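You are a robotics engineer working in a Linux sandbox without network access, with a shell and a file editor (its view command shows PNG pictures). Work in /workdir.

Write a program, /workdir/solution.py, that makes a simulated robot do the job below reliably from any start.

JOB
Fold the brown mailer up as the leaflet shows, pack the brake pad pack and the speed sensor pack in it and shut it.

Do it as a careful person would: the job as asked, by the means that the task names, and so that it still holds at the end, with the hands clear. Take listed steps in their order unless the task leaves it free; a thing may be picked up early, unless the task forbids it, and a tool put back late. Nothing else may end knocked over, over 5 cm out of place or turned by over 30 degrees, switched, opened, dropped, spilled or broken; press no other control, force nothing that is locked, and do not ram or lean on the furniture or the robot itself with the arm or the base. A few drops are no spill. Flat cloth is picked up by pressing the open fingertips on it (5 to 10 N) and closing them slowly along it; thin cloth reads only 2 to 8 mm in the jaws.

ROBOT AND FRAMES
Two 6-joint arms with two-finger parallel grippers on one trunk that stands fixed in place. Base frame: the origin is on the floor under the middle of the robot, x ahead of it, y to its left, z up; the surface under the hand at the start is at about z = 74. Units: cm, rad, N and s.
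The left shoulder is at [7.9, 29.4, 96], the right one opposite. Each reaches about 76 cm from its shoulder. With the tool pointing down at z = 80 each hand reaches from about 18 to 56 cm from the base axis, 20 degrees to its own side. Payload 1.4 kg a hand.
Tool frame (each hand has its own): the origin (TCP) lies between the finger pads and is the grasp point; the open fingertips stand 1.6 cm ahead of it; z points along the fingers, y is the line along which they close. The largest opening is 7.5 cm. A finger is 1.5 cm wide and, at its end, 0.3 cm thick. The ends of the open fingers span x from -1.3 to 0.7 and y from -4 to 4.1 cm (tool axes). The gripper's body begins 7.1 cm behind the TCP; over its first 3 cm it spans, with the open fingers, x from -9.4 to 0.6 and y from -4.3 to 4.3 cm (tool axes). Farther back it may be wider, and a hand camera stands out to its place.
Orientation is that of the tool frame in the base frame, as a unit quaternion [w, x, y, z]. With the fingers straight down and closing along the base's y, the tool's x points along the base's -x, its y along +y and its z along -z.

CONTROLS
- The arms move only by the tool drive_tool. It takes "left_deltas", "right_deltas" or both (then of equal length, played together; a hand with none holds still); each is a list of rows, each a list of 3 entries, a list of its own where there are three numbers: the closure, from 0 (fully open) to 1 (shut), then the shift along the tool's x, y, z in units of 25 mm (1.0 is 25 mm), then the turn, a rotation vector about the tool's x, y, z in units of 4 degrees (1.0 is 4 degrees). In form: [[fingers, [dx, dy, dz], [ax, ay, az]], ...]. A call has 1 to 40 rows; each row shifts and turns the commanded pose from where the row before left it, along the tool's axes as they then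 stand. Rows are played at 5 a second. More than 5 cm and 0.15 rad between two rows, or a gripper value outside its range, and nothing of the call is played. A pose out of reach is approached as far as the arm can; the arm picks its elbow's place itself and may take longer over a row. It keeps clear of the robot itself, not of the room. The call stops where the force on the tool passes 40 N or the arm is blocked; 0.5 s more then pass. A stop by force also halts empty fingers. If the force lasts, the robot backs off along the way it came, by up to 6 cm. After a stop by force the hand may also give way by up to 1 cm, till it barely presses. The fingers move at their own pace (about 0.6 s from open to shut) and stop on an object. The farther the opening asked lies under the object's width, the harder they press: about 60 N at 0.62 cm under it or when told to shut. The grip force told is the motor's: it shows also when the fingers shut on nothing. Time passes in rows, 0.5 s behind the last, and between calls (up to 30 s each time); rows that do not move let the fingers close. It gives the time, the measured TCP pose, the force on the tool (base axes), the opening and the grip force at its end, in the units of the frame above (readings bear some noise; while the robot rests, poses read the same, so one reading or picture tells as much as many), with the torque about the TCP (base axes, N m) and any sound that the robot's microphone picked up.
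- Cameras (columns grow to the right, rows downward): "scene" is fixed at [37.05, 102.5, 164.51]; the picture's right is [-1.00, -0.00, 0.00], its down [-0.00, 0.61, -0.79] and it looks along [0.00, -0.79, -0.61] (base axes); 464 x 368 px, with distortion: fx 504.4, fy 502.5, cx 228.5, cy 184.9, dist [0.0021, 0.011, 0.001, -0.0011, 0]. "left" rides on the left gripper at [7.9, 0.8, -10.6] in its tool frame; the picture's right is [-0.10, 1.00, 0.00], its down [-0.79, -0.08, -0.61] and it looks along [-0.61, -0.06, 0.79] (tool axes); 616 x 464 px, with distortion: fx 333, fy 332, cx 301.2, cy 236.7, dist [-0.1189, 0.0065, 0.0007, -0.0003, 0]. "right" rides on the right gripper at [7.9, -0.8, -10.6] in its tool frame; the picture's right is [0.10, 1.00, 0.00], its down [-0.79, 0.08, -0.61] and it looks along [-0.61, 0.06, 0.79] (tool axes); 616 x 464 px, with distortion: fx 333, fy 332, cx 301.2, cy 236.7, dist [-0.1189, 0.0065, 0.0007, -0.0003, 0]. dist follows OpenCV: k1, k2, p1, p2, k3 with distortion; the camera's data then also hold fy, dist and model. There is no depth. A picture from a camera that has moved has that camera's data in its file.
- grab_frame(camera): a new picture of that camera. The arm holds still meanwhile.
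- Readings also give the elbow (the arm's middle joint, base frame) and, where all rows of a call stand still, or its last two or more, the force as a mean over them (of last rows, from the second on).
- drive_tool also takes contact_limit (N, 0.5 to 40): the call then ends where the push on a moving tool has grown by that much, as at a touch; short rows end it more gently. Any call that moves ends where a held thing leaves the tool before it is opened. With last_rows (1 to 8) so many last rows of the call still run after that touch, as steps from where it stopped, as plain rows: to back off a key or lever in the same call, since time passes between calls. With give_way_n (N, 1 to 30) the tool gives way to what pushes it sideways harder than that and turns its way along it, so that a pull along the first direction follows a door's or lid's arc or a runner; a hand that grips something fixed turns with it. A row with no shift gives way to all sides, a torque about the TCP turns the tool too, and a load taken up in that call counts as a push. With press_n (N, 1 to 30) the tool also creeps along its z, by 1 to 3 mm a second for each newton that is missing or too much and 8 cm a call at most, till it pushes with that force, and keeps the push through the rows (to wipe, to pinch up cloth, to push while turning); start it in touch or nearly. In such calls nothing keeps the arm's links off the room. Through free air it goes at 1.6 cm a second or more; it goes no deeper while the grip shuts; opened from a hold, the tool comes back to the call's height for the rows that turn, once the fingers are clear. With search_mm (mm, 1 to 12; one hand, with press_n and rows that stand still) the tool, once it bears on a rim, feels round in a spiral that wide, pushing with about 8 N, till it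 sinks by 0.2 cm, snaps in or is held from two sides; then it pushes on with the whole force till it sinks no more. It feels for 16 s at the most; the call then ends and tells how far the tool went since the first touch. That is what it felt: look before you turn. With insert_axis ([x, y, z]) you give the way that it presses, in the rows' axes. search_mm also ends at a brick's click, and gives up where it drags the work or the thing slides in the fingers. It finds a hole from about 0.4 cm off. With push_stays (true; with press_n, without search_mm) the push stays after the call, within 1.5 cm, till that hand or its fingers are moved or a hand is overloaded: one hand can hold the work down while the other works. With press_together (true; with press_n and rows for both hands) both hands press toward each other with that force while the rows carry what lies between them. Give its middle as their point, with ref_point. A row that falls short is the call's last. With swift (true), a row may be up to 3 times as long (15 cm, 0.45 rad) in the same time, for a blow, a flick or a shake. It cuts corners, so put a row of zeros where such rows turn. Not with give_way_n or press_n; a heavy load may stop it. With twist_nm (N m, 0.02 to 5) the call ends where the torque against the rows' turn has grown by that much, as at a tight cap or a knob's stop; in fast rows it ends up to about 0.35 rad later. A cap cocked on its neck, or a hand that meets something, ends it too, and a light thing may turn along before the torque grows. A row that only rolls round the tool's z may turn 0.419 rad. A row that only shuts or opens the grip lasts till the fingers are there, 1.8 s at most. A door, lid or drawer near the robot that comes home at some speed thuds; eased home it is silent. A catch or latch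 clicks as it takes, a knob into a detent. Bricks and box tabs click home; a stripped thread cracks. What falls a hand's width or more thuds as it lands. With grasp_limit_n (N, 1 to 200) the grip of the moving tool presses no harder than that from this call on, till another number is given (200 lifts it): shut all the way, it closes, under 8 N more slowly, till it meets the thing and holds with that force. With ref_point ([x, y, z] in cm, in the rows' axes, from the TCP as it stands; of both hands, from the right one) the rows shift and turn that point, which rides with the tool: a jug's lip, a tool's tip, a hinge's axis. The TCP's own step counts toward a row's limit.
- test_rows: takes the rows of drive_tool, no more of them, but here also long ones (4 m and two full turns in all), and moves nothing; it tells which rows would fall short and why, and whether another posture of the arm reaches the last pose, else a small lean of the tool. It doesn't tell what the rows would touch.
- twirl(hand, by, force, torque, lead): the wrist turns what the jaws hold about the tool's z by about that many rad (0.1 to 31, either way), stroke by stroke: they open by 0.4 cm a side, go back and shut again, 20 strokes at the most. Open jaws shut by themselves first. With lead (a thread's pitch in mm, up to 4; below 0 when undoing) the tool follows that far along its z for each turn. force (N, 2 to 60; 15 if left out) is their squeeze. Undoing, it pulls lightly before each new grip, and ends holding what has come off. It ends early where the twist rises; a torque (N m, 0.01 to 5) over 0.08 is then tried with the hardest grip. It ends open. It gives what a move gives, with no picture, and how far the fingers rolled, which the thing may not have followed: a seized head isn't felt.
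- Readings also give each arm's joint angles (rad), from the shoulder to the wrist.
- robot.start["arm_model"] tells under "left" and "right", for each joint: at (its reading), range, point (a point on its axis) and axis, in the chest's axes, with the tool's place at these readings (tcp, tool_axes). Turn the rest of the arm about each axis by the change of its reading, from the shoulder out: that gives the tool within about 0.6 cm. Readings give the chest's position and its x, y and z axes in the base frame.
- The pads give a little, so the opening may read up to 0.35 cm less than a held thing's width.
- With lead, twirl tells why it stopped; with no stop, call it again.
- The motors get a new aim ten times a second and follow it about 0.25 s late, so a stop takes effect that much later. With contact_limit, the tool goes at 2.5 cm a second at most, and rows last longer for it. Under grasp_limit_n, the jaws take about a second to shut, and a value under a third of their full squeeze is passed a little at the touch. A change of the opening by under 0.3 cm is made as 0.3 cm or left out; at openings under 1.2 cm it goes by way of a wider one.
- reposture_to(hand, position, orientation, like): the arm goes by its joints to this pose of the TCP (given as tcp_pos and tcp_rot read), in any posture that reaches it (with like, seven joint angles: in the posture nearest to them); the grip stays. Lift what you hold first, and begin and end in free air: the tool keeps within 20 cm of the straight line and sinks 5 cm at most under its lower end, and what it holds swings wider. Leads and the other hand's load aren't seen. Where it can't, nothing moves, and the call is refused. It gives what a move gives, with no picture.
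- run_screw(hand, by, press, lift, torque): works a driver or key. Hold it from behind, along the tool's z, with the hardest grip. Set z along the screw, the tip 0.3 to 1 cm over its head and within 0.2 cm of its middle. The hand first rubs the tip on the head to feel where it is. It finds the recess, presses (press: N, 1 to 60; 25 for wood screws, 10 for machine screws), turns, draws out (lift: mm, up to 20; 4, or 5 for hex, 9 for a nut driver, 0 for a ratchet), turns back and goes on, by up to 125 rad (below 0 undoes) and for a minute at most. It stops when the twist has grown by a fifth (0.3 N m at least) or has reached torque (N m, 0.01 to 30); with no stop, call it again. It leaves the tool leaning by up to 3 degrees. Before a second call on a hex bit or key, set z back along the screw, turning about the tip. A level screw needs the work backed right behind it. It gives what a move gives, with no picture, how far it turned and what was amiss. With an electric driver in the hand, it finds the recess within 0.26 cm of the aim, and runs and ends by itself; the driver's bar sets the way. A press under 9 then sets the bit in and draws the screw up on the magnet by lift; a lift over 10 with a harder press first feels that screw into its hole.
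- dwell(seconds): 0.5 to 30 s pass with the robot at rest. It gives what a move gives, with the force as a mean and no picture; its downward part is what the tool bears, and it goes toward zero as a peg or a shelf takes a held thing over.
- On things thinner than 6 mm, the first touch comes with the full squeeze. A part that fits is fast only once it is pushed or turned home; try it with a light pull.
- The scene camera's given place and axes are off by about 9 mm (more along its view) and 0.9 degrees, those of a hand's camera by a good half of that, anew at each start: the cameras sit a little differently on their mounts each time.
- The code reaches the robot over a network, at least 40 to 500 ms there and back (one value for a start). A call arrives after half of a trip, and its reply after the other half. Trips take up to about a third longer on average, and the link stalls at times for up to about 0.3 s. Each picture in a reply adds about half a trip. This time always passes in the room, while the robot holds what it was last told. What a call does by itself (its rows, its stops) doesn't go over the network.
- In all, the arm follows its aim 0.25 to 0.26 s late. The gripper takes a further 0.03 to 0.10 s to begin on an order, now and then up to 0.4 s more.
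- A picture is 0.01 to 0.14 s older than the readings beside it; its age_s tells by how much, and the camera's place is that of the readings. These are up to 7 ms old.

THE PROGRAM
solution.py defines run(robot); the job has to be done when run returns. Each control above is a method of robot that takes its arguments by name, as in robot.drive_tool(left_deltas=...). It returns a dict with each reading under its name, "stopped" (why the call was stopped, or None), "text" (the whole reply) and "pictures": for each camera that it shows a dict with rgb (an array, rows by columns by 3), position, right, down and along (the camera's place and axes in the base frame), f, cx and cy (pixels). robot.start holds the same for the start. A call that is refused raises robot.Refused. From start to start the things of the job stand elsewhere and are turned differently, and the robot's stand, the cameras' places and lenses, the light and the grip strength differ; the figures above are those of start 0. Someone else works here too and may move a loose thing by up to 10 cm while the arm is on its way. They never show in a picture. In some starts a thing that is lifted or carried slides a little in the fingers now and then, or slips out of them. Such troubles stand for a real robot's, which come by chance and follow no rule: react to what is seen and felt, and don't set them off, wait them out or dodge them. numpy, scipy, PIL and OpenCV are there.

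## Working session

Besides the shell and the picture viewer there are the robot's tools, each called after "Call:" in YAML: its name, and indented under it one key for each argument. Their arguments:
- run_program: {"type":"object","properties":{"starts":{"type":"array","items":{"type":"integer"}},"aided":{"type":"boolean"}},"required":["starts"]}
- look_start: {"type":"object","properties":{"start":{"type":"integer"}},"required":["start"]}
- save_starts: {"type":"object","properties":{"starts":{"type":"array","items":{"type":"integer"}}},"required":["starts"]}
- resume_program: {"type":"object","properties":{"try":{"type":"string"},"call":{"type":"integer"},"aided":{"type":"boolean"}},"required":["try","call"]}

Start 0 reads:
t: 0.0
left_tcp_pos: [34.05, 20.62, 97.41]
left_tcp_rot: [0.01, 0.007, 1.0, 0.002]
left_wrist_force: [0.0, -0.3, -0.7]
left_ft_torque: [0.01, -0.02, -0.02]
left_opening: 7.5
left_finger_force: 0.1
left_joint angles: [0.288, 0.236, 0.0, 1.581, 1.307, 1.581, 0.276]
left_elbow: [13.82, 27.71, 121.71]
right_tcp_pos: [32.28, -7.96, 95.17]
right_tcp_rot: [0.004, -0.009, 1.0, 0.004]
right_wrist_force: [-0.1, -0.5, 0.2]
right_ft_torque: [0.02, -0.02, 0.01]
right_opening: 7.5
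right_finger_force: 0.0
right_joint angles: [0.625, 0.403, 0.0, 1.449, 1.278, 1.569, 0.607]
right_elbow: [15.99, -22.81, 120.3]
chest position: [0.0, -0.0, 96.01]
chest axes: [[1.0, -0.0004, 0.0], [0.0004, 1.0, 0.0], [0.0, 0.0, 1.0]]
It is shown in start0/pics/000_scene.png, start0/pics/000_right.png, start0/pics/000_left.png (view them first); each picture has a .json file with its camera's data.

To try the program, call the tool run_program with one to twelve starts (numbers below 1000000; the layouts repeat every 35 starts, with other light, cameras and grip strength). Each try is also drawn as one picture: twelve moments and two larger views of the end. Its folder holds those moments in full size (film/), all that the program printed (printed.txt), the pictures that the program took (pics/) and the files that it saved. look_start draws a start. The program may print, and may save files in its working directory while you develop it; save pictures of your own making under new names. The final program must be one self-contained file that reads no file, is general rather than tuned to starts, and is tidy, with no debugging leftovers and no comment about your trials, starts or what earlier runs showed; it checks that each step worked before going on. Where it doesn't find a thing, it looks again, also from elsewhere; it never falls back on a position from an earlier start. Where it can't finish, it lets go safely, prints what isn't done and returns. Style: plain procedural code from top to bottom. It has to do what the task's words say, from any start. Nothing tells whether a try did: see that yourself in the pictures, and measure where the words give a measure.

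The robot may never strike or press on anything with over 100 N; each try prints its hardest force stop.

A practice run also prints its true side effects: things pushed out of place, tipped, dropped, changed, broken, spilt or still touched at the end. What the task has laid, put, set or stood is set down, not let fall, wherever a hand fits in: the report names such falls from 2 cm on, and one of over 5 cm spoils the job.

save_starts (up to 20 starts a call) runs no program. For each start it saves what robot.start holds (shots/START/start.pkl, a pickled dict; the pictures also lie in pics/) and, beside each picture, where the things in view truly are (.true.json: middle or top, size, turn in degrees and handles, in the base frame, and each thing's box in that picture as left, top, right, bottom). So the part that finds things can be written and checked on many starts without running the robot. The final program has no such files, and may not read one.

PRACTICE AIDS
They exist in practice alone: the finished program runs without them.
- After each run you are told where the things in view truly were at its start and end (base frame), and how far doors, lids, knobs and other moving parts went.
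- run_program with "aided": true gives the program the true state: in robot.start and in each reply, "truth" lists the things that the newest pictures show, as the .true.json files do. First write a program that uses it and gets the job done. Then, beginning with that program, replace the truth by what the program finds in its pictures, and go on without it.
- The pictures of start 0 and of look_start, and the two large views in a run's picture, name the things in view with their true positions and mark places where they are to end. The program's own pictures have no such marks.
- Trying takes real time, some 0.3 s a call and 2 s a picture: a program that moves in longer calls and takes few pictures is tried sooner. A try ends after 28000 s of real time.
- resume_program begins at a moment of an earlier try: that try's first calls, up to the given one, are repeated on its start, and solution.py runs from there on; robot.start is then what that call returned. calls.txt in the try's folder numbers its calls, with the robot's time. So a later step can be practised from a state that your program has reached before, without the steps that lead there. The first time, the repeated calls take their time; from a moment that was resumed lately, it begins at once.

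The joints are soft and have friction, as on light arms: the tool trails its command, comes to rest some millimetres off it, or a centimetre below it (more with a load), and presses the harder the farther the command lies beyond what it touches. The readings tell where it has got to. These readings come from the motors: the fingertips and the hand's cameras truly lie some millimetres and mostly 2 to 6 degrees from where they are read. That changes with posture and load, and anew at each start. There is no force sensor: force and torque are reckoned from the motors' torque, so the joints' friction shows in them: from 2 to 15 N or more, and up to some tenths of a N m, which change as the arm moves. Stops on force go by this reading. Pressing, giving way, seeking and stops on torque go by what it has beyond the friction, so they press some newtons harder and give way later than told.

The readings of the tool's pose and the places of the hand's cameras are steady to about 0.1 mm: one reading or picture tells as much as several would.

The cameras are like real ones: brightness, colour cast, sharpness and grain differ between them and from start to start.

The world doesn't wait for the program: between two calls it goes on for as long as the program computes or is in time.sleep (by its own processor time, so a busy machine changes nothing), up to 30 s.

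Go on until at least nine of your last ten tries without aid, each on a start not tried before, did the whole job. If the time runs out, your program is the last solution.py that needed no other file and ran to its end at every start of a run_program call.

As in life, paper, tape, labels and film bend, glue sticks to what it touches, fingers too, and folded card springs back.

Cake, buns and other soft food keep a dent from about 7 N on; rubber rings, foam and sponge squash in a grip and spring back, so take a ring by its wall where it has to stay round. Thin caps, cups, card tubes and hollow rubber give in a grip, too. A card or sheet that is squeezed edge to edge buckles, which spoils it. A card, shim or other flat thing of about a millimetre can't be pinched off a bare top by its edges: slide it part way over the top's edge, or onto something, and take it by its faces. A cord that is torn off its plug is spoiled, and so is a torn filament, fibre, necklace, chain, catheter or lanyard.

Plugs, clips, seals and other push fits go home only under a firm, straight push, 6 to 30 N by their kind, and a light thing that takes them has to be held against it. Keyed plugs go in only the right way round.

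```bash
cd /workdir; ls -laR . | head -50; cat start0/pics/*.json; nproc; free -g; python3 -c "import numpy, scipy, cv2, PIL; print(numpy.__version__, scipy.__version__, cv2.__version__, PIL.__version__)"
```

```text
.:
total 16
drwxr-xr-x  4 agent agent 4096 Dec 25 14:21 .
drwxr-xr-x 22 root  root  4096 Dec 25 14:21 ..
drwxr-xr-x  2 agent agent 4096 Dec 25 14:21 pics
drwxr-xr-x  3 agent agent 4096 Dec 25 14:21 start0

./pics:
total 8
drwxr-xr-x 2 agent agent 4096 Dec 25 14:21 .
drwxr-xr-x 4 agent agent 4096 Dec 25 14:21 ..

./start0:
total 12
drwxr-xr-x 3 agent agent 4096 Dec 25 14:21 .
drwxr-xr-x 4 agent agent 4096 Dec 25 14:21 ..
drwxr-xr-x 2 agent agent 4096 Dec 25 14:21 pics

./start0/pics:
total 1044
drwxr-xr-x 2 agent agent   4096 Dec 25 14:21 .
drwxr-xr-x 3 agent agent   4096 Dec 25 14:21 ..
-rw-r--r-- 1 agent agent    274 Jan  1  1970 000_left.json
-rw-r--r-- 1 agent agent 394900 Jan  1  1970 000_left.png
-rw-r--r-- 1 agent agent    275 Jan  1  1970 000_right.json
-rw-r--r-- 1 agent agent 382998 Jan  1  1970 000_right.png
-rw-r--r-- 1 agent agent    269 Jan  1  1970 000_scene.json
-rw-r--r-- 1 agent agent 264311 Jan  1  1970 000_scene.png
{"position": [25.91, 21.38, 107.86], "right": [0.1097, 0.994, 0.0089], "down": [0.7741, -0.091, 0.6265], "along": [0.6235, -0.0619, -0.7793], "f": 333.0, "cx": 301.2, "cy": 236.7, "fy": 332.0, "dist": [-0.1189, 0.0065, 0.0007, -0.0003, 0], "model": "radial", "age_s": 0.092}{"position": [24.11, -8.95, 105.78], "right": [-0.1149, 0.9933, 0.0079], "down": [0.7799, 0.0853, 0.6201], "along": [0.6153, 0.0774, -0.7845], "f": 333.0, "cx": 301.2, "cy": 236.7, "fy": 332.0, "dist": [-0.1189, 0.0065, 0.0007, -0.0003, 0], "model": "radial", "age_s": 0.084}{"position": [37.05, 102.5, 164.51], "right": [-1.0, -0.003, 0.0], "down": [-0.0018,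 0.6119, -0.7909], "along": [0.0024, -0.7909, -0.6119], "f": 504.4, "cx": 228.5, "cy": 184.9, "fy": 502.5, "dist": [0.0021, 0.011, 0.001, -0.0011, 0], "model": "radial", "age_s": 0.107}2
               total        used        free      shared  buff/cache   available
Mem:               3           0           3           0           0           3
Swap:              0           0           0
2.3.5 1.16.1 4.12.0 12.3.0
```

View /workdir/start0/pics/000_scene.png

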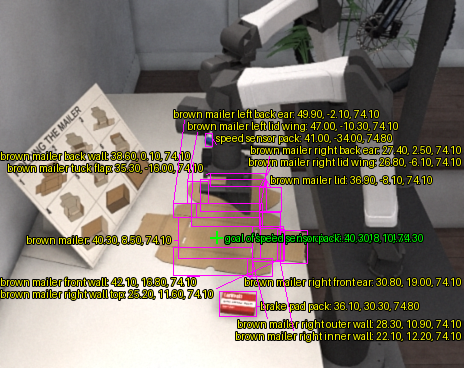

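View /workdir/start0/pics/000_right.png

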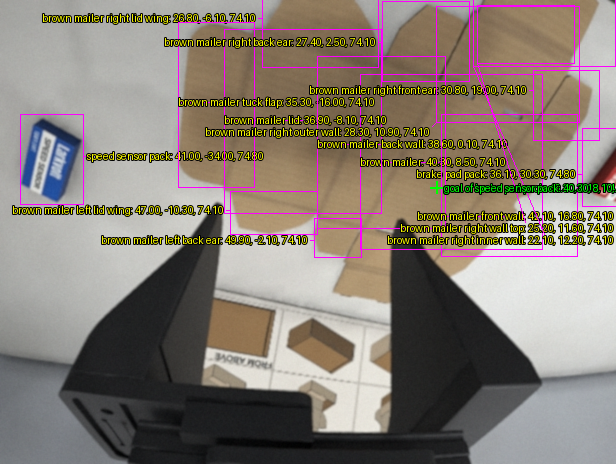

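View /workdir/start0/pics/000_left.png

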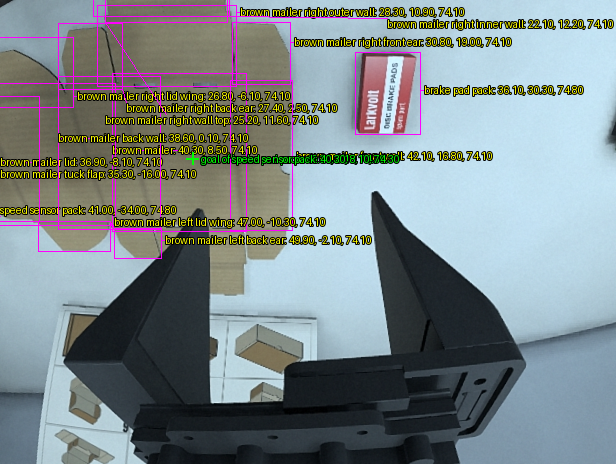

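Call:
save_starts:
  starts: [0,1,2,3,4,5,6,7,8,9,10,11,12,13,14,15,16,17,18,19]

```text
shots/0: start.pkl, pics/000_scene.true.json, pics/000_right.true.json, pics/000_left.true.json
shots/1: start.pkl, pics/000_scene.true.json, pics/000_right.true.json, pics/000_left.true.json
shots/2: start.pkl, pics/000_scene.true.json, pics/000_right.true.json, pics/000_left.true.json
shots/3: start.pkl, pics/000_scene.true.json, pics/000_right.true.json, pics/000_left.true.json
shots/4: start.pkl, pics/000_scene.true.json, pics/000_right.true.json, pics/000_left.true.json
shots/5: start.pkl, pics/000_scene.true.json, pics/000_right.true.json, pics/000_left.true.json
shots/6: start.pkl, pics/000_scene.true.json, pics/000_right.true.json, pics/000_left.true.json
shots/7: start.pkl, pics/000_scene.true.json, pics/000_right.true.json, pics/000_left.true.json
shots/8: start.pkl, pics/000_scene.true.json, pics/000_right.true.json, pics/000_left.true.json
shots/9: start.pkl, pics/000_scene.true.json, pics/000_right.true.json, pics/000_left.true.json
shots/10: start.pkl, pics/000_scene.true.json, pics/000_right.true.json, pics/000_left.true.json
shots/11: start.pkl, pics/000_scene.true.json, pics/000_right.true.json, pics/000_left.true.json
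shots/12: start.pkl, pics/000_scene.true.json, pics/000_right.true.json, pics/000_left.true.json
shots/13: start.pkl, pics/000_scene.true.json, pics/000_right.true.json, pics/000_left.true.json
shots/14: start.pkl, pics/000_scene.true.json, pics/000_right.true.json, pics/000_left.true.json
shots/15: start.pkl, pics/000_scene.true.json, pics/000_right.true.json, pics/000_left.true.json
shots/16: start.pkl, pics/000_scene.true.json, pics/000_right.true.json, pics/000_left.true.json
shots/17: start.pkl, pics/000_scene.true.json, pics/000_right.true.json, pics/000_left.true.json
shots/18: start.pkl, pics/000_scene.true.json, pics/000_right.true.json, pics/000_left.true.json
shots/19: start.pkl, pics/000_scene.true.json, pics/000_right.true.json, pics/000_left.true.json
```

```bash
cd /workdir; ls -R shots/0; python3 -c "
import json,pickle
for c in ['scene','left','right']:
    d=json.load(open('shots/0/pics/000_%s.true.json'%c))
    print(c)
    if isinstance(d,dict):
        for k,v in d.items(): print(k,v)
    else:
        for v in d: print(v)
s=pickle.load(open('shots/0/start.pkl','rb'))
for k,v in s.items():
    if k!='pictures': print(k,v)
print({k:(list(v.keys())) for k,v in s['pictures'].items()})
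"
```

```text
shots/0:
pics
start.pkl

shots/0/pics:
000_left.json
000_left.png
000_left.true.json
000_right.json
000_right.png
000_right.true.json
000_scene.json
000_scene.png
000_scene.true.json
scene
time_s 0.0
things [{'name': 'brown mailer', 'centre': [40.3, 8.5, 74.1], 'size': [18.6, 11.3, 0.3], 'yaw': 168.0, 'tilt': 0, 'foot_top_z': [74.0, 74.3], 'box': [178, 217, 260, 258]}, {'name': 'brake pad pack', 'centre': [36.1, 30.3, 74.8], 'size': [7.5, 4.8, 1.7], 'yaw': 172.0, 'tilt': 0, 'foot_top_z': [74.0, 75.7], 'box': [219, 291, 256, 316]}, {'name': 'brown mailer inside', 'top': [40.3, 8.1, 74.3], 'size': [14.2, 8.6], 'yaw': 168.0}, {'name': 'speed sensor pack', 'centre': [41.0, -34.0, 74.8], 'size': [8.5, 4.5, 1.7], 'yaw': -33.0, 'tilt': 0, 'foot_top_z': [74.0, 75.7], 'box': [205, 133, 212, 146]}, {'name': 'brown mailer lid', 'centre': [36.9, -8.1, 74.1], 'moves': 'turns', 'axis': [-0.98, 0.2, 0.0], 'pivot': [38.0, -2.7, 74.1], 'now': -0.0, 'shut_open': [90.0, 0.0], 'box': [200, 179, 266, 211]}, {'name': 'brown mailer right lid wing', 'centre': [26.8, -6.1, 74.1], 'handles': [[24.6, -6.9, 74.1]], 'moves': 'turns', 'axis': [0.2, 0.98, 0.0], 'pivot': [28.9, -6.3, 74.1], 'now': 0.0, 'shut_open': [90.0, 0.0], 'box': [259, 187, 281, 211]}, {'name': 'brown mailer tuck flap', 'centre': [35.3, -16.0, 74.1], 'handles': [[35.0, -17.7, 74.1]], 'moves': 'turns', 'axis': [-0.98, 0.2, 0.0], 'pivot': [35.8, -13.5, 74.1], 'now': -0.0, 'shut_open': [90.0, 0.0], 'box': [210, 173, 265, 186]}, {'name': 'brown mailer back wall', 'centre': [38.6, 0.1, 74.1], 'moves': 'turns', 'axis': [-0.98, 0.2, 0.0], 'pivot': [39.2, 2.9, 74.1], 'now': -0.0, 'shut_open': [90.0, 0.0], 'box': [191, 203, 262, 226]}, {'name': 'brown mailer right front ear', 'centre': [30.8, 19.0, 74.1], 'handles': [[28.8,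 19.0, 74.1]], 'moves': 'turns', 'axis': [0.2, 0.98, 0.0], 'pivot': [33.3, 18.7, 74.1], 'now': -0.0, 'shut_open': [90.0, 0.0], 'box': [247, 258, 272, 276]}, {'name': 'brown mailer right back ear', 'centre': [27.4, 2.5, 74.1], 'handles': [[25.6, 3.3, 74.1]], 'moves': 'turns', 'axis': [0.2, 0.98, 0.0], 'pivot': [29.8, 1.8, 74.1], 'now': 0.0, 'shut_open': [90.0, 0.0], 'box': [259, 212, 280, 228]}, {'name': 'brown mailer front wall', 'centre': [42.1, 16.8, 74.1], 'moves': 'turns', 'axis': [0.98, -0.2, 0.0], 'pivot': [41.5, 14.0, 74.1], 'now': 0.0, 'shut_open': [90.0, 0.0], 'box': [173, 247, 252, 275]}, {'name': 'brown mailer left lid wing', 'centre': [47.0, -10.3, 74.1], 'handles': [[48.7, -11.8, 74.1]], 'moves': 'turns', 'axis': [-0.2, -0.98, 0.0], 'pivot': [45.0, -9.6, 74.1], 'now': 0.0, 'shut_open': [90.0, 0.0], 'box': [187, 181, 208, 203]}, {'name': 'brown mailer right outer wall', 'centre': [28.3, 10.9, 74.1], 'moves': 'turns', 'axis': [0.2, 0.98, 0.0], 'pivot': [31.2, 10.4, 74.1], 'now': -0.0, 'shut_open': [90.0, 0.0], 'box': [252, 226, 283, 261]}, {'name': 'brown mailer right wall top', 'centre': [25.2, 11.6, 74.1], 'moves': 'turns', 'axis': [0.2, 0.98, 0.0], 'pivot': [25.5, 11.5, 74.1], 'now': -0.0, 'shut_open': [90.0, 0.0], 'box': [277, 229, 284, 260]}, {'name': 'brown mailer right inner wall', 'centre': [22.1, 12.2, 74.1], 'handles': [[20.0, 12.7, 74.1]], 'moves': 'turns', 'axis': [0.2, 0.98, 0.0], 'pivot': [24.9, 11.7, 74.1], 'now': 0.0, 'shut_open': [90.0, 0.0], 'box': [280, 230, 307, 263]}, {'name': 'brown mailer left back ear', 'centre': [49.9, -2.1, 74.1], 'handles': [[51.9, -2.1, 74.1]], 'moves': 'turns', 'axis': [-0.2, -0.98, 0.0], 'pivot': [47.4, -1.8, 74.1], 'now': 0.0, 'shut_open': [90.0, 0.0], 'box': [173, 203, 196, 217]}]
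left
time_s 0.0
things [{'name': 'brown mailer', 'centre': [40.3, 8.5, 74.1], 'size': [18.6, 11.3, 0.3], 'yaw': 168.0, 'tilt': 0, 'foot_top_z': [74.0, 74.3], 'box': [112, 73, 246, 231]}, {'name': 'brake pad pack', 'centre': [36.1, 30.3, 74.8], 'size': [7.5, 4.8, 1.7], 'yaw': 172.0, 'tilt': 0, 'foot_top_z': [74.0, 75.7], 'box': [355, 52, 420, 134]}, {'name': 'brown mailer inside', 'top': [40.3, 8.1, 74.3], 'size': [14.2, 8.6], 'yaw': 168.0}, {'name': 'speed sensor pack', 'centre': [41.0, -34.0, 74.8], 'size': [8.5, 4.5, 1.7], 'yaw': -33.0, 'tilt': 0, 'foot_top_z': [74.0, 75.7], 'box': [-57, 211, -47, 258]}, {'name': 'brown mailer lid', 'centre': [36.9, -8.1, 74.1], 'moves': 'turns', 'axis': [-0.98, 0.2, 0.0], 'pivot': [38.0, -2.7, 74.1], 'now': -0.0, 'shut_open': [90.0, 0.0], 'box': [-27, 83, 115, 225]}, {'name': 'brown mailer right lid wing', 'centre': [26.8, -6.1, 74.1], 'handles': [[24.6, -6.9, 74.1]], 'moves': 'turns', 'axis': [0.2, 0.98, 0.0], 'pivot': [28.9, -6.3, 74.1], 'now': 0.0, 'shut_open': [90.0, 0.0], 'box': [-24, 37, 73, 107]}, {'name': 'brown mailer tuck flap', 'centre': [35.3, -16.0, 74.1], 'handles': [[35.0, -17.7, 74.1]], 'moves': 'turns', 'axis': [-0.98, 0.2, 0.0], 'pivot': [35.8, -13.5, 74.1], 'now': -0.0, 'shut_open': [90.0, 0.0], 'box': [-52, 96, 39, 221]}, {'name': 'brown mailer back wall', 'centre': [38.6, 0.1, 74.1], 'moves': 'turns', 'axis': [-0.98, 0.2, 0.0], 'pivot': [39.2, 2.9, 74.1], 'now': -0.0, 'shut_open': [90.0, 0.0], 'box': [58, 76, 160, 229]}, {'name': 'brown mailer right front ear', 'centre': [30.8, 19.0, 74.1], 'handles': [[28.8, 19.0, 74.1]], 'moves': 'turns', 'axis': [0.2, 0.98, 0.0], 'pivot': [33.3, 18.7, 74.1], 'now': -0.0, 'shut_open': [90.0, 0.0], 'box': [232, 22, 290, 84]}, {'name': 'brown mailer right back ear', 'centre': [27.4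, 2.5, 74.1], 'handles': [[25.6, 3.3, 74.1]], 'moves': 'turns', 'axis': [0.2, 0.98, 0.0], 'pivot': [29.8, 1.8, 74.1], 'now': 0.0, 'shut_open': [90.0, 0.0], 'box': [58, 23, 122, 89]}, {'name': 'brown mailer front wall', 'centre': [42.1, 16.8, 74.1], 'moves': 'turns', 'axis': [0.98, -0.2, 0.0], 'pivot': [41.5, 14.0, 74.1], 'now': 0.0, 'shut_open': [90.0, 0.0], 'box': [230, 80, 292, 230]}, {'name': 'brown mailer left lid wing', 'centre': [47.0, -10.3, 74.1], 'handles': [[48.7, -11.8, 74.1]], 'moves': 'turns', 'axis': [-0.2, -0.98, 0.0], 'pivot': [45.0, -9.6, 74.1], 'now': 0.0, 'shut_open': [90.0, 0.0], 'box': [38, 221, 110, 251]}, {'name': 'brown mailer right outer wall', 'centre': [28.3, 10.9, 74.1], 'moves': 'turns', 'axis': [0.2, 0.98, 0.0], 'pivot': [31.2, 10.4, 74.1], 'now': -0.0, 'shut_open': [90.0, 0.0], 'box': [97, 5, 236, 86]}, {'name': 'brown mailer right wall top', 'centre': [25.2, 11.6, 74.1], 'moves': 'turns', 'axis': [0.2, 0.98, 0.0], 'pivot': [25.5, 11.5, 74.1], 'now': -0.0, 'shut_open': [90.0, 0.0], 'box': [105, -2, 227, 22]}, {'name': 'brown mailer right inner wall', 'centre': [22.1, 12.2, 74.1], 'handles': [[20.0, 12.7, 74.1]], 'moves': 'turns', 'axis': [0.2, 0.98, 0.0], 'pivot': [24.9, 11.7, 74.1], 'now': 0.0, 'shut_open': [90.0, 0.0], 'box': [93, -54, 229, 16]}, {'name': 'brown mailer left back ear', 'centre': [49.9, -2.1, 74.1], 'handles': [[51.9, -2.1, 74.1]], 'moves': 'turns', 'axis': [-0.2, -0.98, 0.0], 'pivot': [47.4, -1.8, 74.1], 'now': 0.0, 'shut_open': [90.0, 0.0], 'box': [114, 228, 161, 258]}]
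right
time_s 0.0
things [{'name': 'brown mailer', 'centre': [40.3, 8.5, 74.1], 'size': [18.6, 11.3, 0.3], 'yaw': 168.0, 'tilt': 0, 'foot_top_z': [74.0, 74.3], 'box': [360, 74, 542, 249]}, {'name': 'brake pad pack', 'centre': [36.1, 30.3, 74.8], 'size': [7.5, 4.8, 1.7], 'yaw': 172.0, 'tilt': 0, 'foot_top_z': [74.0, 75.7], 'box': [582, 128, 658, 206]}, {'name': 'brown mailer inside', 'top': [40.3, 8.1, 74.3], 'size': [14.2, 8.6], 'yaw': 168.0}, {'name': 'speed sensor pack', 'centre': [41.0, -34.0, 74.8], 'size': [8.5, 4.5, 1.7], 'yaw': -33.0, 'tilt': 0, 'foot_top_z': [74.0, 75.7], 'box': [20, 114, 83, 204]}, {'name': 'brown mailer lid', 'centre': [36.9, -8.1, 74.1], 'moves': 'turns', 'axis': [-0.98, 0.2, 0.0], 'pivot': [38.0, -2.7, 74.1], 'now': -0.0, 'shut_open': [90.0, 0.0], 'box': [224, 29, 381, 213]}, {'name': 'brown mailer right lid wing', 'centre': [26.8, -6.1, 74.1], 'handles': [[24.6, -6.9, 74.1]], 'moves': 'turns', 'axis': [0.2, 0.98, 0.0], 'pivot': [28.9, -6.3, 74.1], 'now': 0.0, 'shut_open': [90.0, 0.0], 'box': [262, -25, 378, 67]}, {'name': 'brown mailer tuck flap', 'centre': [35.3, -16.0, 74.1], 'handles': [[35.0, -17.7, 74.1]], 'moves': 'turns', 'axis': [-0.98, 0.2, 0.0], 'pivot': [35.8, -13.5, 74.1], 'now': -0.0, 'shut_open': [90.0, 0.0], 'box': [178, 22, 254, 187]}, {'name': 'brown mailer back wall', 'centre': [38.6, 0.1, 74.1], 'moves': 'turns', 'axis': [-0.98, 0.2, 0.0], 'pivot': [39.2, 2.9, 74.1], 'now': -0.0, 'shut_open': [90.0, 0.0], 'box': [317, 56, 445, 228]}, {'name': 'brown mailer right front ear', 'centre': [30.8, 19.0, 74.1], 'handles': [[28.8, 19.0, 74.1]], 'moves': 'turns', 'axis': [0.2, 0.98, 0.0], 'pivot': [33.3, 18.7, 74.1], 'now': -0.0, 'shut_open': [90.0, 0.0], 'box': [533, 70, 599, 140]}, {'name': 'brown mailer right back ear', 'centre':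 [27.4, 2.5, 74.1], 'handles': [[25.6, 3.3, 74.1]], 'moves': 'turns', 'axis': [0.2, 0.98, 0.0], 'pivot': [29.8, 1.8, 74.1], 'now': 0.0, 'shut_open': [90.0, 0.0], 'box': [382, 1, 469, 81]}, {'name': 'brown mailer front wall', 'centre': [42.1, 16.8, 74.1], 'moves': 'turns', 'axis': [0.98, -0.2, 0.0], 'pivot': [41.5, 14.0, 74.1], 'now': 0.0, 'shut_open': [90.0, 0.0], 'box': [441, 114, 577, 256]}, {'name': 'brown mailer left lid wing', 'centre': [47.0, -10.3, 74.1], 'handles': [[48.7, -11.8, 74.1]], 'moves': 'turns', 'axis': [-0.2, -0.98, 0.0], 'pivot': [45.0, -9.6, 74.1], 'now': 0.0, 'shut_open': [90.0, 0.0], 'box': [230, 191, 317, 234]}, {'name': 'brown mailer right outer wall', 'centre': [28.3, 10.9, 74.1], 'moves': 'turns', 'axis': [0.2, 0.98, 0.0], 'pivot': [31.2, 10.4, 74.1], 'now': -0.0, 'shut_open': [90.0, 0.0], 'box': [436, 6, 579, 122]}, {'name': 'brown mailer right wall top', 'centre': [25.2, 11.6, 74.1], 'moves': 'turns', 'axis': [0.2, 0.98, 0.0], 'pivot': [25.5, 11.5, 74.1], 'now': -0.0, 'shut_open': [90.0, 0.0], 'box': [477, 5, 574, 63]}, {'name': 'brown mailer right inner wall', 'centre': [22.1, 12.2, 74.1], 'handles': [[20.0, 12.7, 74.1]], 'moves': 'turns', 'axis': [0.2, 0.98, 0.0], 'pivot': [24.9, 11.7, 74.1], 'now': 0.0, 'shut_open': [90.0, 0.0], 'box': [473, -43, 615, 66]}, {'name': 'brown mailer left back ear', 'centre': [49.9, -2.1, 74.1], 'handles': [[51.9, -2.1, 74.1]], 'moves': 'turns', 'axis': [-0.2, -0.98, 0.0], 'pivot': [47.4, -1.8, 74.1], 'now': 0.0, 'shut_open': [90.0, 0.0], 'box': [314, 218, 361, 257]}]
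stopped None
text t: 0.0
left_tcp_pos: [34.05, 20.62, 97.41]
left_tcp_rot: [0.01, 0.007, 1.0, 0.002]
left_wrist_force: [0.0, -0.3, -0.7]
left_ft_torque: [0.01, -0.02, -0.02]
left_opening: 7.5
left_finger_force: 0.1
left_joint angles: [0.288, 0.236, 0.0, 1.581, 1.307, 1.581, 0.276]
left_elbow: [13.82, 27.71, 121.71]
right_tcp_pos: [32.28, -7.96, 95.17]
right_tcp_rot: [0.004, -0.009, 1.0, 0.004]
right_wrist_force: [-0.1, -0.5, 0.2]
right_ft_torque: [0.02, -0.02, 0.01]
right_opening: 7.5
right_finger_force: 0.0
right_joint angles: [0.625, 0.403, 0.0, 1.449, 1.278, 1.569, 0.607]
right_elbow: [15.99, -22.81, 120.3]
chest position: [0.0, -0.0, 96.01]
chest axes: [[1.0, -0.0004, 0.0], [0.0004, 1.0, 0.0], [0.0, 0.0, 1.0]]
t 0.0
left_tcp_pos [34.05, 20.62, 97.41]
left_tcp_rot [0.01, 0.007, 1.0, 0.002]
left_wrist_force [0.0, -0.3, -0.7]
left_ft_torque [0.01, -0.02, -0.02]
left_opening 7.5
left_finger_force 0.1
left_joint angles [0.288, 0.236, 0.0, 1.581, 1.307, 1.581, 0.276]
left_elbow [13.82, 27.71, 121.71]
right_tcp_pos [32.28, -7.96, 95.17]
right_tcp_rot [0.004, -0.009, 1.0, 0.004]
right_wrist_force [-0.1, -0.5, 0.2]
right_ft_torque [0.02, -0.02, 0.01]
right_opening 7.5
right_finger_force 0.0
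right_joint angles [0.625, 0.403, 0.0, 1.449, 1.278, 1.569, 0.607]
right_elbow [15.99, -22.81, 120.3]
chest position [0.0, -0.0, 96.01]
chest axes [[1.0, -0.0004, 0.0], [0.0004, 1.0, 0.0], [0.0, 0.0, 1.0]]
arm_model {'left': {'at': [0.2878, 0.23597, 0.0, 1.58144, 1.3076, 1.58162, 0.27506], 'range': [[-2.58309, 3.01942], [-1.53589, 2.05949], [0.0, 0.0], [0.03491, 3.05433], [-1.53589, 1.53589], [0.03491, 3.10669], [-2.05949, 2.05949]], 'point': [[6.0, 30.0, -4.09], [7.92, 29.43, 0.0], [7.92, 29.43, 0.0], [13.83, 27.68, 25.67], [38.02, 20.52, 25.5], [41.93, 19.36, 18.17], [38.2, 20.51, 14.58]], 'axis': [[0.0, 0.0, -1.0], [0.2839, 0.9589, 0.0], [0.0, 0.0, 0.0], [0.2839, 0.9589, 0.0], [0.2839, 0.9589, 0.0], [0.9587, -0.2838, 0.0164], [-0.0189, -0.0057, 0.9998]], 'slides': [False, False, False, False, False, False, False], 'tcp': [34.05, 20.64, 1.4], 'tool_axes': [[-0.9997, 0.0127, -0.0188], [0.0126, 0.9999, 0.006], [0.0189, 0.0057, -0.9998]]}, 'right': {'at': [0.62413, 0.403, 0.0, 1.44897, 1.2781, 1.5694, 0.60685], 'range': [[-2.58309, 3.01942], [-1.53589, 2.05949], [0.0, 0.0], [0.03491, 3.05433], [-1.53589, 1.53589], [0.03491, 3.10669], [-2.05949, 2.05949]], 'point': [[6.0, -30.0, -4.09], [7.62, -28.83, 0.0], [7.62, -28.83, 0.0], [16.02, -22.78, 24.28], [36.47, -8.05, 23.25], [39.75, -5.69, 15.9], [36.57, -7.97, 12.32]], 'axis': [[0.0, 0.0, 1.0], [-0.5844, 0.8114, 0.0], [0.0, 0.0, 0.0], [-0.5844, 0.8114, 0.0], [-0.5844, 0.8114, 0.0], [-0.8114, -0.5844, -0.0115], [0.0085, 0.0079, -0.9999]], 'slides': [False, False, False, False, False, False, False], 'tcp': [32.29, -7.94, -0.82], 'tool_axes': [[-0.9998, -0.0174, -0.0086], [-0.0174, 0.9998, 0.0078], [0.0085, 0.0079, -0.9999]]}}
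{'scene': ['position', 'right', 'down', 'along', 'f', 'cx', 'cy', 'fy', 'dist', 'model', 'age_s', 'rgb'], 'right': ['position', 'right', 'down', 'along', 'f', 'cx', 'cy', 'fy', 'dist', 'model', 'age_s', 'rgb'], 'left': ['position', 'right', 'down', 'along', 'f', 'cx', 'cy', 'fy', 'dist', 'model', 'age_s', 'rgb']}
```

```bash
cd /workdir; mkdir -p v; python3 -c "
from PIL import Image
import json
for cam,(w,h) in [('scene',(464,368))]:
    M=Image.new('RGB',(w*4,h*3))
    for i in range(12):
        M.paste(Image.open(f'shots/{i}/pics/000_{cam}.png'),((i%4)*w,(i//4)*h))
    M.save(f'v/m_{cam}.png')
for i in range(20):
    d=json.load(open(f'shots/{i}/pics/000_scene.true.json'))
    print(i,[(t['name'][:14],t.get('centre',t.get('top')),t['size'],t['yaw']) for t in d['things'] if 'size' in t])
"
```

```text
0 [('brown mailer', [40.3, 8.5, 74.1], [18.6, 11.3, 0.3], 168.0), ('brake pad pack', [36.1, 30.3, 74.8], [7.5, 4.8, 1.7], 172.0), ('brown mailer i', [40.3, 8.1, 74.3], [14.2, 8.6], 168.0), ('speed sensor p', [41.0, -34.0, 74.8], [8.5, 4.5, 1.7], -33.0)]
1 [('brown mailer', [49.8, -9.5, 74.1], [18.6, 11.3, 0.3], -114.0), ('brake pad pack', [40.8, 19.3, 74.8], [7.5, 4.8, 1.7], -9.0), ('brown mailer i', [50.2, -9.7, 74.3], [14.2, 8.6], -114.0), ('speed sensor p', [54.4, -38.2, 74.8], [8.5, 4.5, 1.7], 180.0)]
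2 [('brown mailer', [52.5, -7.0, 74.1], [18.6, 11.3, 0.3], 73.0), ('brake pad pack', [43.0, 28.3, 74.8], [7.5, 4.8, 1.7], -77.0), ('brown mailer i', [52.1, -6.9, 74.3], [14.2, 8.6], 73.0), ('speed sensor p', [32.5, -28.8, 74.8], [8.5, 4.5, 1.7], -44.0)]
3 [('brown mailer', [45.9, -7.3, 74.1], [18.6, 11.3, 0.3], 99.0), ('brake pad pack', [37.6, 42.4, 74.8], [7.5, 4.8, 1.7], -130.0), ('brown mailer i', [45.5, -7.4, 74.3], [14.2, 8.6], 99.0), ('speed sensor p', [32.6, -32.7, 74.8], [8.5, 4.5, 1.7], -109.0)]
4 [('brown mailer', [45.1, -20.3, 74.1], [18.6, 11.3, 0.3], 153.0), ('brake pad pack', [61.9, -4.9, 74.8], [7.5, 4.8, 1.7], -6.0), ('brown mailer i', [45.0, -20.6, 74.3], [14.2, 8.6], 153.0), ('speed sensor p', [31.7, -59.2, 74.8], [8.5, 4.5, 1.7], -96.0)]
5 [('brown mailer', [48.9, -6.0, 74.1], [18.6, 11.3, 0.3], -7.0), ('brake pad pack', [33.6, 19.2, 74.8], [7.5, 4.8, 1.7], -171.0), ('brown mailer i', [49.0, -5.6, 74.3], [14.2, 8.6], -7.0), ('speed sensor p', [41.5, -25.2, 74.8], [8.5, 4.5, 1.7], 113.0)]
6 [('brown mailer', [43.7, -11.3, 74.1], [18.6, 11.3, 0.3], -117.0), ('brake pad pack', [55.4, 14.2, 74.8], [7.5, 4.8, 1.7], -55.0), ('brown mailer i', [44.1, -11.5, 74.3], [14.2, 8.6], -117.0), ('speed sensor p', [52.9, -39.2, 74.8], [8.5, 4.5, 1.7], 157.0), ('folded riding ', [48.8, 69.0, 76.4], [31.7, 27.8, 1.6], -89.0), ('folded riding ', [48.1, 69.3, 74.8], [31.7, 27.8, 1.6], -91.0)]
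7 [('brown mailer', [30.7, -22.2, 74.1], [18.6, 11.3, 0.3], -129.0), ('brake pad pack', [58.4, -17.5, 74.8], [7.5, 4.8, 1.7], -28.0), ('brown mailer i', [31.0, -22.4, 74.3], [14.2, 8.6], -129.0), ('speed sensor p', [24.6, -50.2, 74.8], [8.5, 4.5, 1.7], -131.0)]
8 [('brown mailer', [48.6, 2.2, 74.1], [18.6, 11.3, 0.3], -58.0), ('brake pad pack', [48.8, 26.4, 74.8], [7.5, 4.8, 1.7], 90.0), ('brown mailer i', [49.0, 2.4, 74.3], [14.2, 8.6], -58.0), ('speed sensor p', [52.7, -37.0, 74.8], [8.5, 4.5, 1.7], -38.0)]
9 [('brown mailer', [40.2, 9.8, 74.1], [18.6, 11.3, 0.3], 155.0), ('brake pad pack', [37.3, 33.0, 74.8], [7.5, 4.8, 1.7], 123.0), ('brown mailer i', [40.0, 9.5, 74.3], [14.2, 8.6], 155.0), ('speed sensor p', [52.9, -28.7, 74.8], [8.5, 4.5, 1.7], 92.0)]
10 [('brown mailer', [35.9, -4.0, 74.1], [18.6, 11.3, 0.3], -82.0), ('brake pad pack', [31.2, 25.1, 74.8], [7.5, 4.8, 1.7], 37.0), ('brown mailer i', [36.3, -4.0, 74.3], [14.2, 8.6], -82.0), ('speed sensor p', [54.0, -39.9, 74.8], [8.5, 4.5, 1.7], -1.0)]
11 [('brown mailer', [42.0, -9.7, 74.1], [18.6, 11.3, 0.3], -89.0), ('brake pad pack', [57.9, 17.4, 74.8], [7.5, 4.8, 1.7], 6.0), ('brown mailer i', [42.4, -9.7, 74.3], [14.2, 8.6], -89.0), ('speed sensor p', [52.7, -36.0, 74.8], [8.5, 4.5, 1.7], 84.0)]
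12 [('brown mailer', [44.7, -10.4, 74.1], [18.6, 11.3, 0.3], 6.0), ('brake pad pack', [41.2, 39.2, 74.8], [7.5, 4.8, 1.7], -28.0), ('brown mailer i', [44.7, -10.0, 74.3], [14.2, 8.6], 6.0), ('speed sensor p', [44.1, -31.5, 74.8], [8.5, 4.5, 1.7], -56.0), ('folded riding ', [38.8, 79.0, 76.4], [31.7, 27.8, 1.6], -89.0), ('folded riding ', [38.1, 79.3, 74.8], [31.7, 27.8, 1.6], -91.0)]
13 [('brown mailer', [27.2, 40.3, 74.1], [18.6, 11.3, 0.3], -170.0), ('brake pad pack', [1.4, 56.0, 74.8], [7.5, 4.8, 1.7], -91.0), ('brown mailer i', [27.3, 39.9, 74.3], [14.2, 8.6], -170.0), ('speed sensor p', [40.5, 9.7, 74.8], [8.5, 4.5, 1.7], -143.0)]
14 [('brown mailer', [48.8, 8.5, 74.1], [18.6, 11.3, 0.3], -155.0), ('brake pad pack', [40.3, 27.3, 74.8], [7.5, 4.8, 1.7], 148.0), ('brown mailer i', [49.0, 8.2, 74.3], [14.2, 8.6], -155.0), ('speed sensor p', [44.1, -22.0, 74.8], [8.5, 4.5, 1.7], -3.0)]
15 [('brown mailer', [37.4, -19.6, 74.1], [18.6, 11.3, 0.3], -140.0), ('brake pad pack', [56.8, 2.9, 74.8], [7.5, 4.8, 1.7], 11.0), ('brown mailer i', [37.6, -19.9, 74.3], [14.2, 8.6], -140.0), ('speed sensor p', [23.9, -45.9, 74.8], [8.5, 4.5, 1.7], -55.0)]
16 [('brown mailer', [39.9, -3.4, 74.1], [18.6, 11.3, 0.3], -119.0), ('brake pad pack', [46.4, 26.5, 74.8], [7.5, 4.8, 1.7], 48.0), ('brown mailer i', [40.3, -3.5, 74.3], [14.2, 8.6], -119.0), ('speed sensor p', [28.6, -32.4, 74.8], [8.5, 4.5, 1.7], -78.0)]
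17 [('brown mailer', [36.0, 2.6, 74.1], [18.6, 11.3, 0.3], -81.0), ('brake pad pack', [48.6, 31.4, 74.8], [7.5, 4.8, 1.7], -123.0), ('brown mailer i', [36.4, 2.7, 74.3], [14.2, 8.6], -81.0), ('speed sensor p', [46.2, -37.2, 74.8], [8.5, 4.5, 1.7], -73.0), ('leaflet', [71.5, -17.5, 87.3], [42.0, 19.3, 26.5], -98.0)]
18 [('brown mailer', [39.9, 7.2, 74.1], [18.6, 11.3, 0.3], 1.0), ('brake pad pack', [30.4, 42.8, 74.8], [7.5, 4.8, 1.7], -112.0), ('brown mailer i', [39.9, 7.6, 74.3], [14.2, 8.6], 1.0), ('speed sensor p', [40.2, -24.2, 74.8], [8.5, 4.5, 1.7], -63.0)]
19 [('brown mailer', [36.9, 1.4, 74.1], [18.6, 11.3, 0.3], -64.0), ('brake pad pack', [37.2, 26.0, 74.8], [7.5, 4.8, 1.7], 124.0), ('brown mailer i', [37.2, 1.6, 74.3], [14.2, 8.6], -64.0), ('speed sensor p', [43.1, -28.3, 74.8], [8.5, 4.5, 1.7], 129.0)]
```

View /workdir/v/m_scene.png

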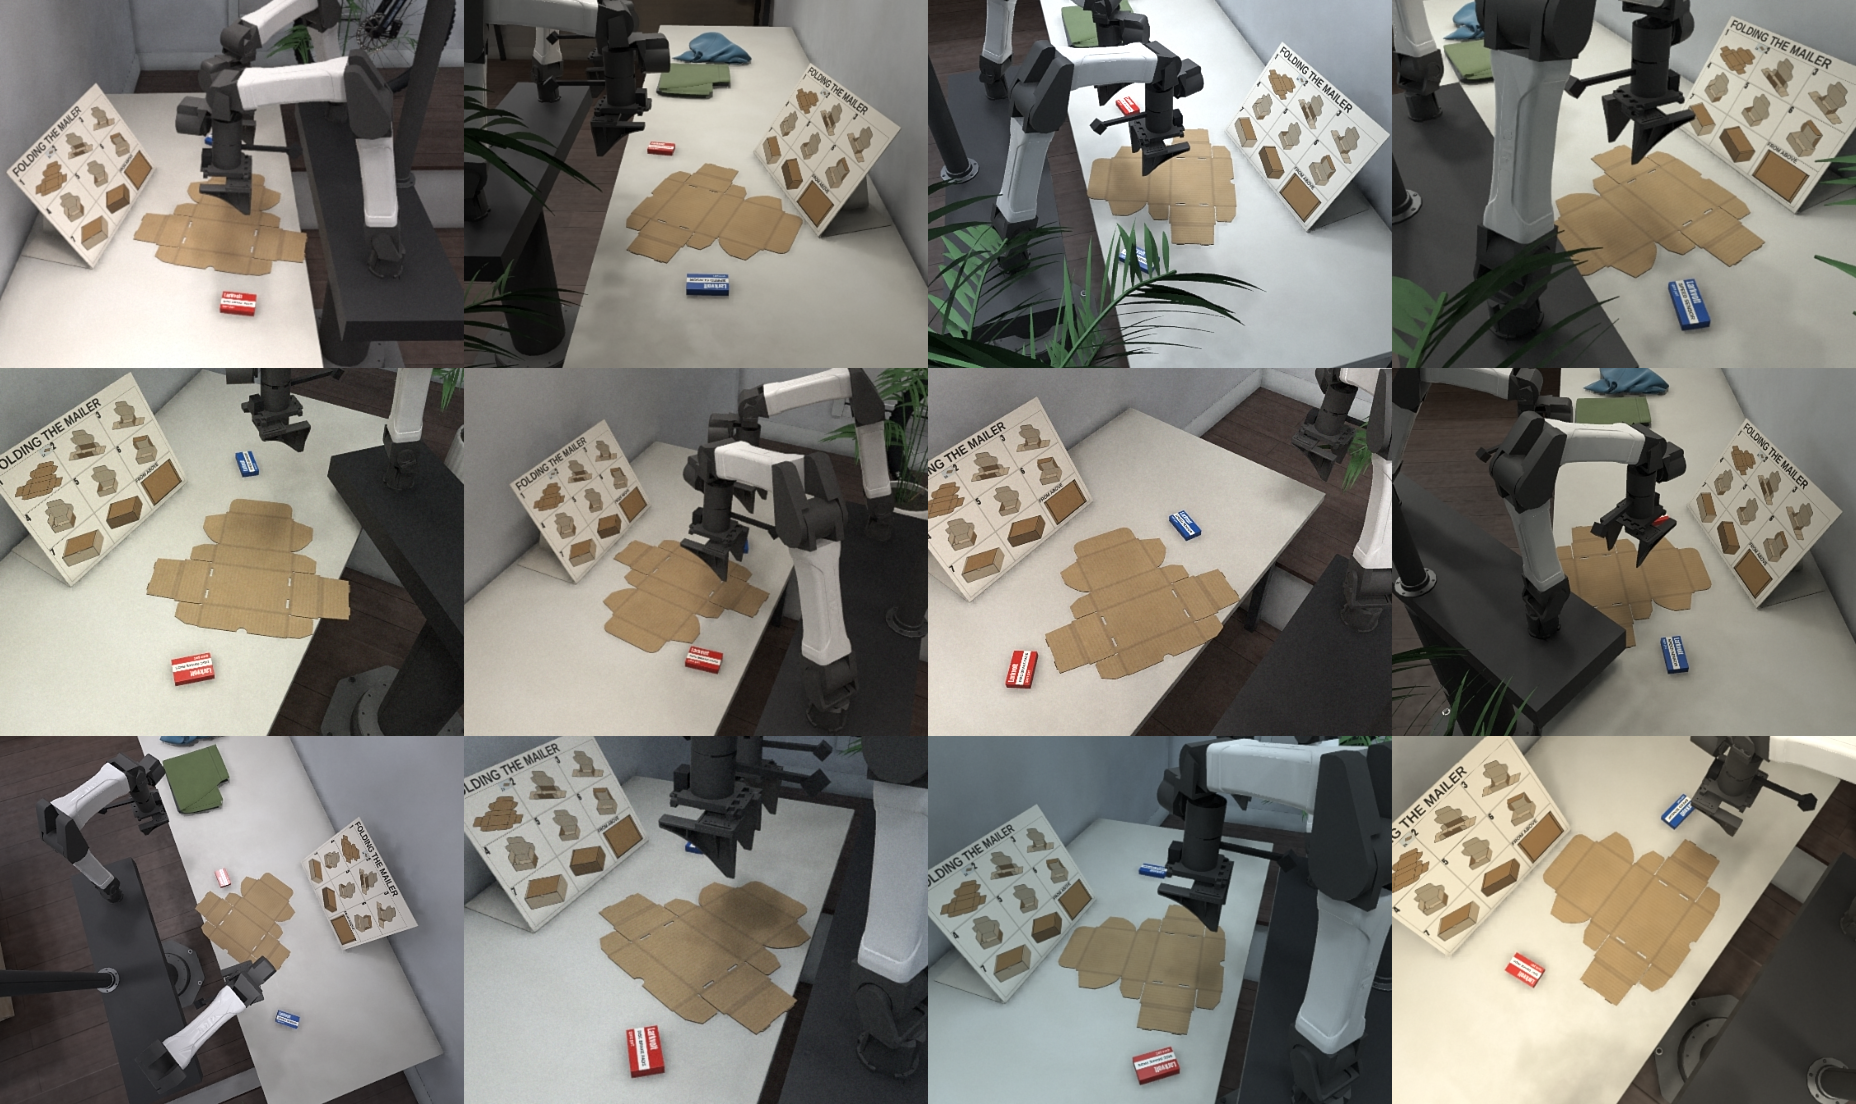

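```bash
cd /workdir; cat > solution.py <<'EOF'
import numpy as np
from scipy.spatial.transform import Rotation as Rot
def q2R(q): return Rot.from_quat([q[1],q[2],q[3],q[0]]).as_matrix()
def go(robot, st, hand, p, R, g=0):
    p0=np.array(st[hand+'_tcp_pos']); R0=q2R(st[hand+'_tcp_rot'])
    rv=Rot.from_matrix(R0.T@R).as_rotvec()
    n=int(max(np.linalg.norm(p-p0)/3,np.linalg.norm(rv)/0.12,1))+1
    rows=[]
    for i in range(n):
        Ri=R0@Rot.from_rotvec(rv*i/n).as_matrix()
        rows.append([g,(Ri.T@(p-p0)/n/2.5).tolist(),(rv/n/np.radians(4)).tolist()])
    r=robot.drive_tool(**{hand+'_deltas':rows})
    print(r['text']); print(list(r['pictures']))
    return r
def run(robot):
    st=robot.start
    print([m for m in dir(robot) if not m.startswith('_')])
    D=np.diag([-1.,1,-1])
    for p,pitch in [([45,12,100],-15),([52,12,97],-20),([52,4,97],-20),([52,20,97],-20)]:
        st=go(robot,st,'left',np.array(p,float),Rot.from_euler('y',pitch,degrees=True).as_matrix()@D)
        r=robot.grab_frame(camera='left')
        print(r['text'])
EOF
```

```text
(no output)
```

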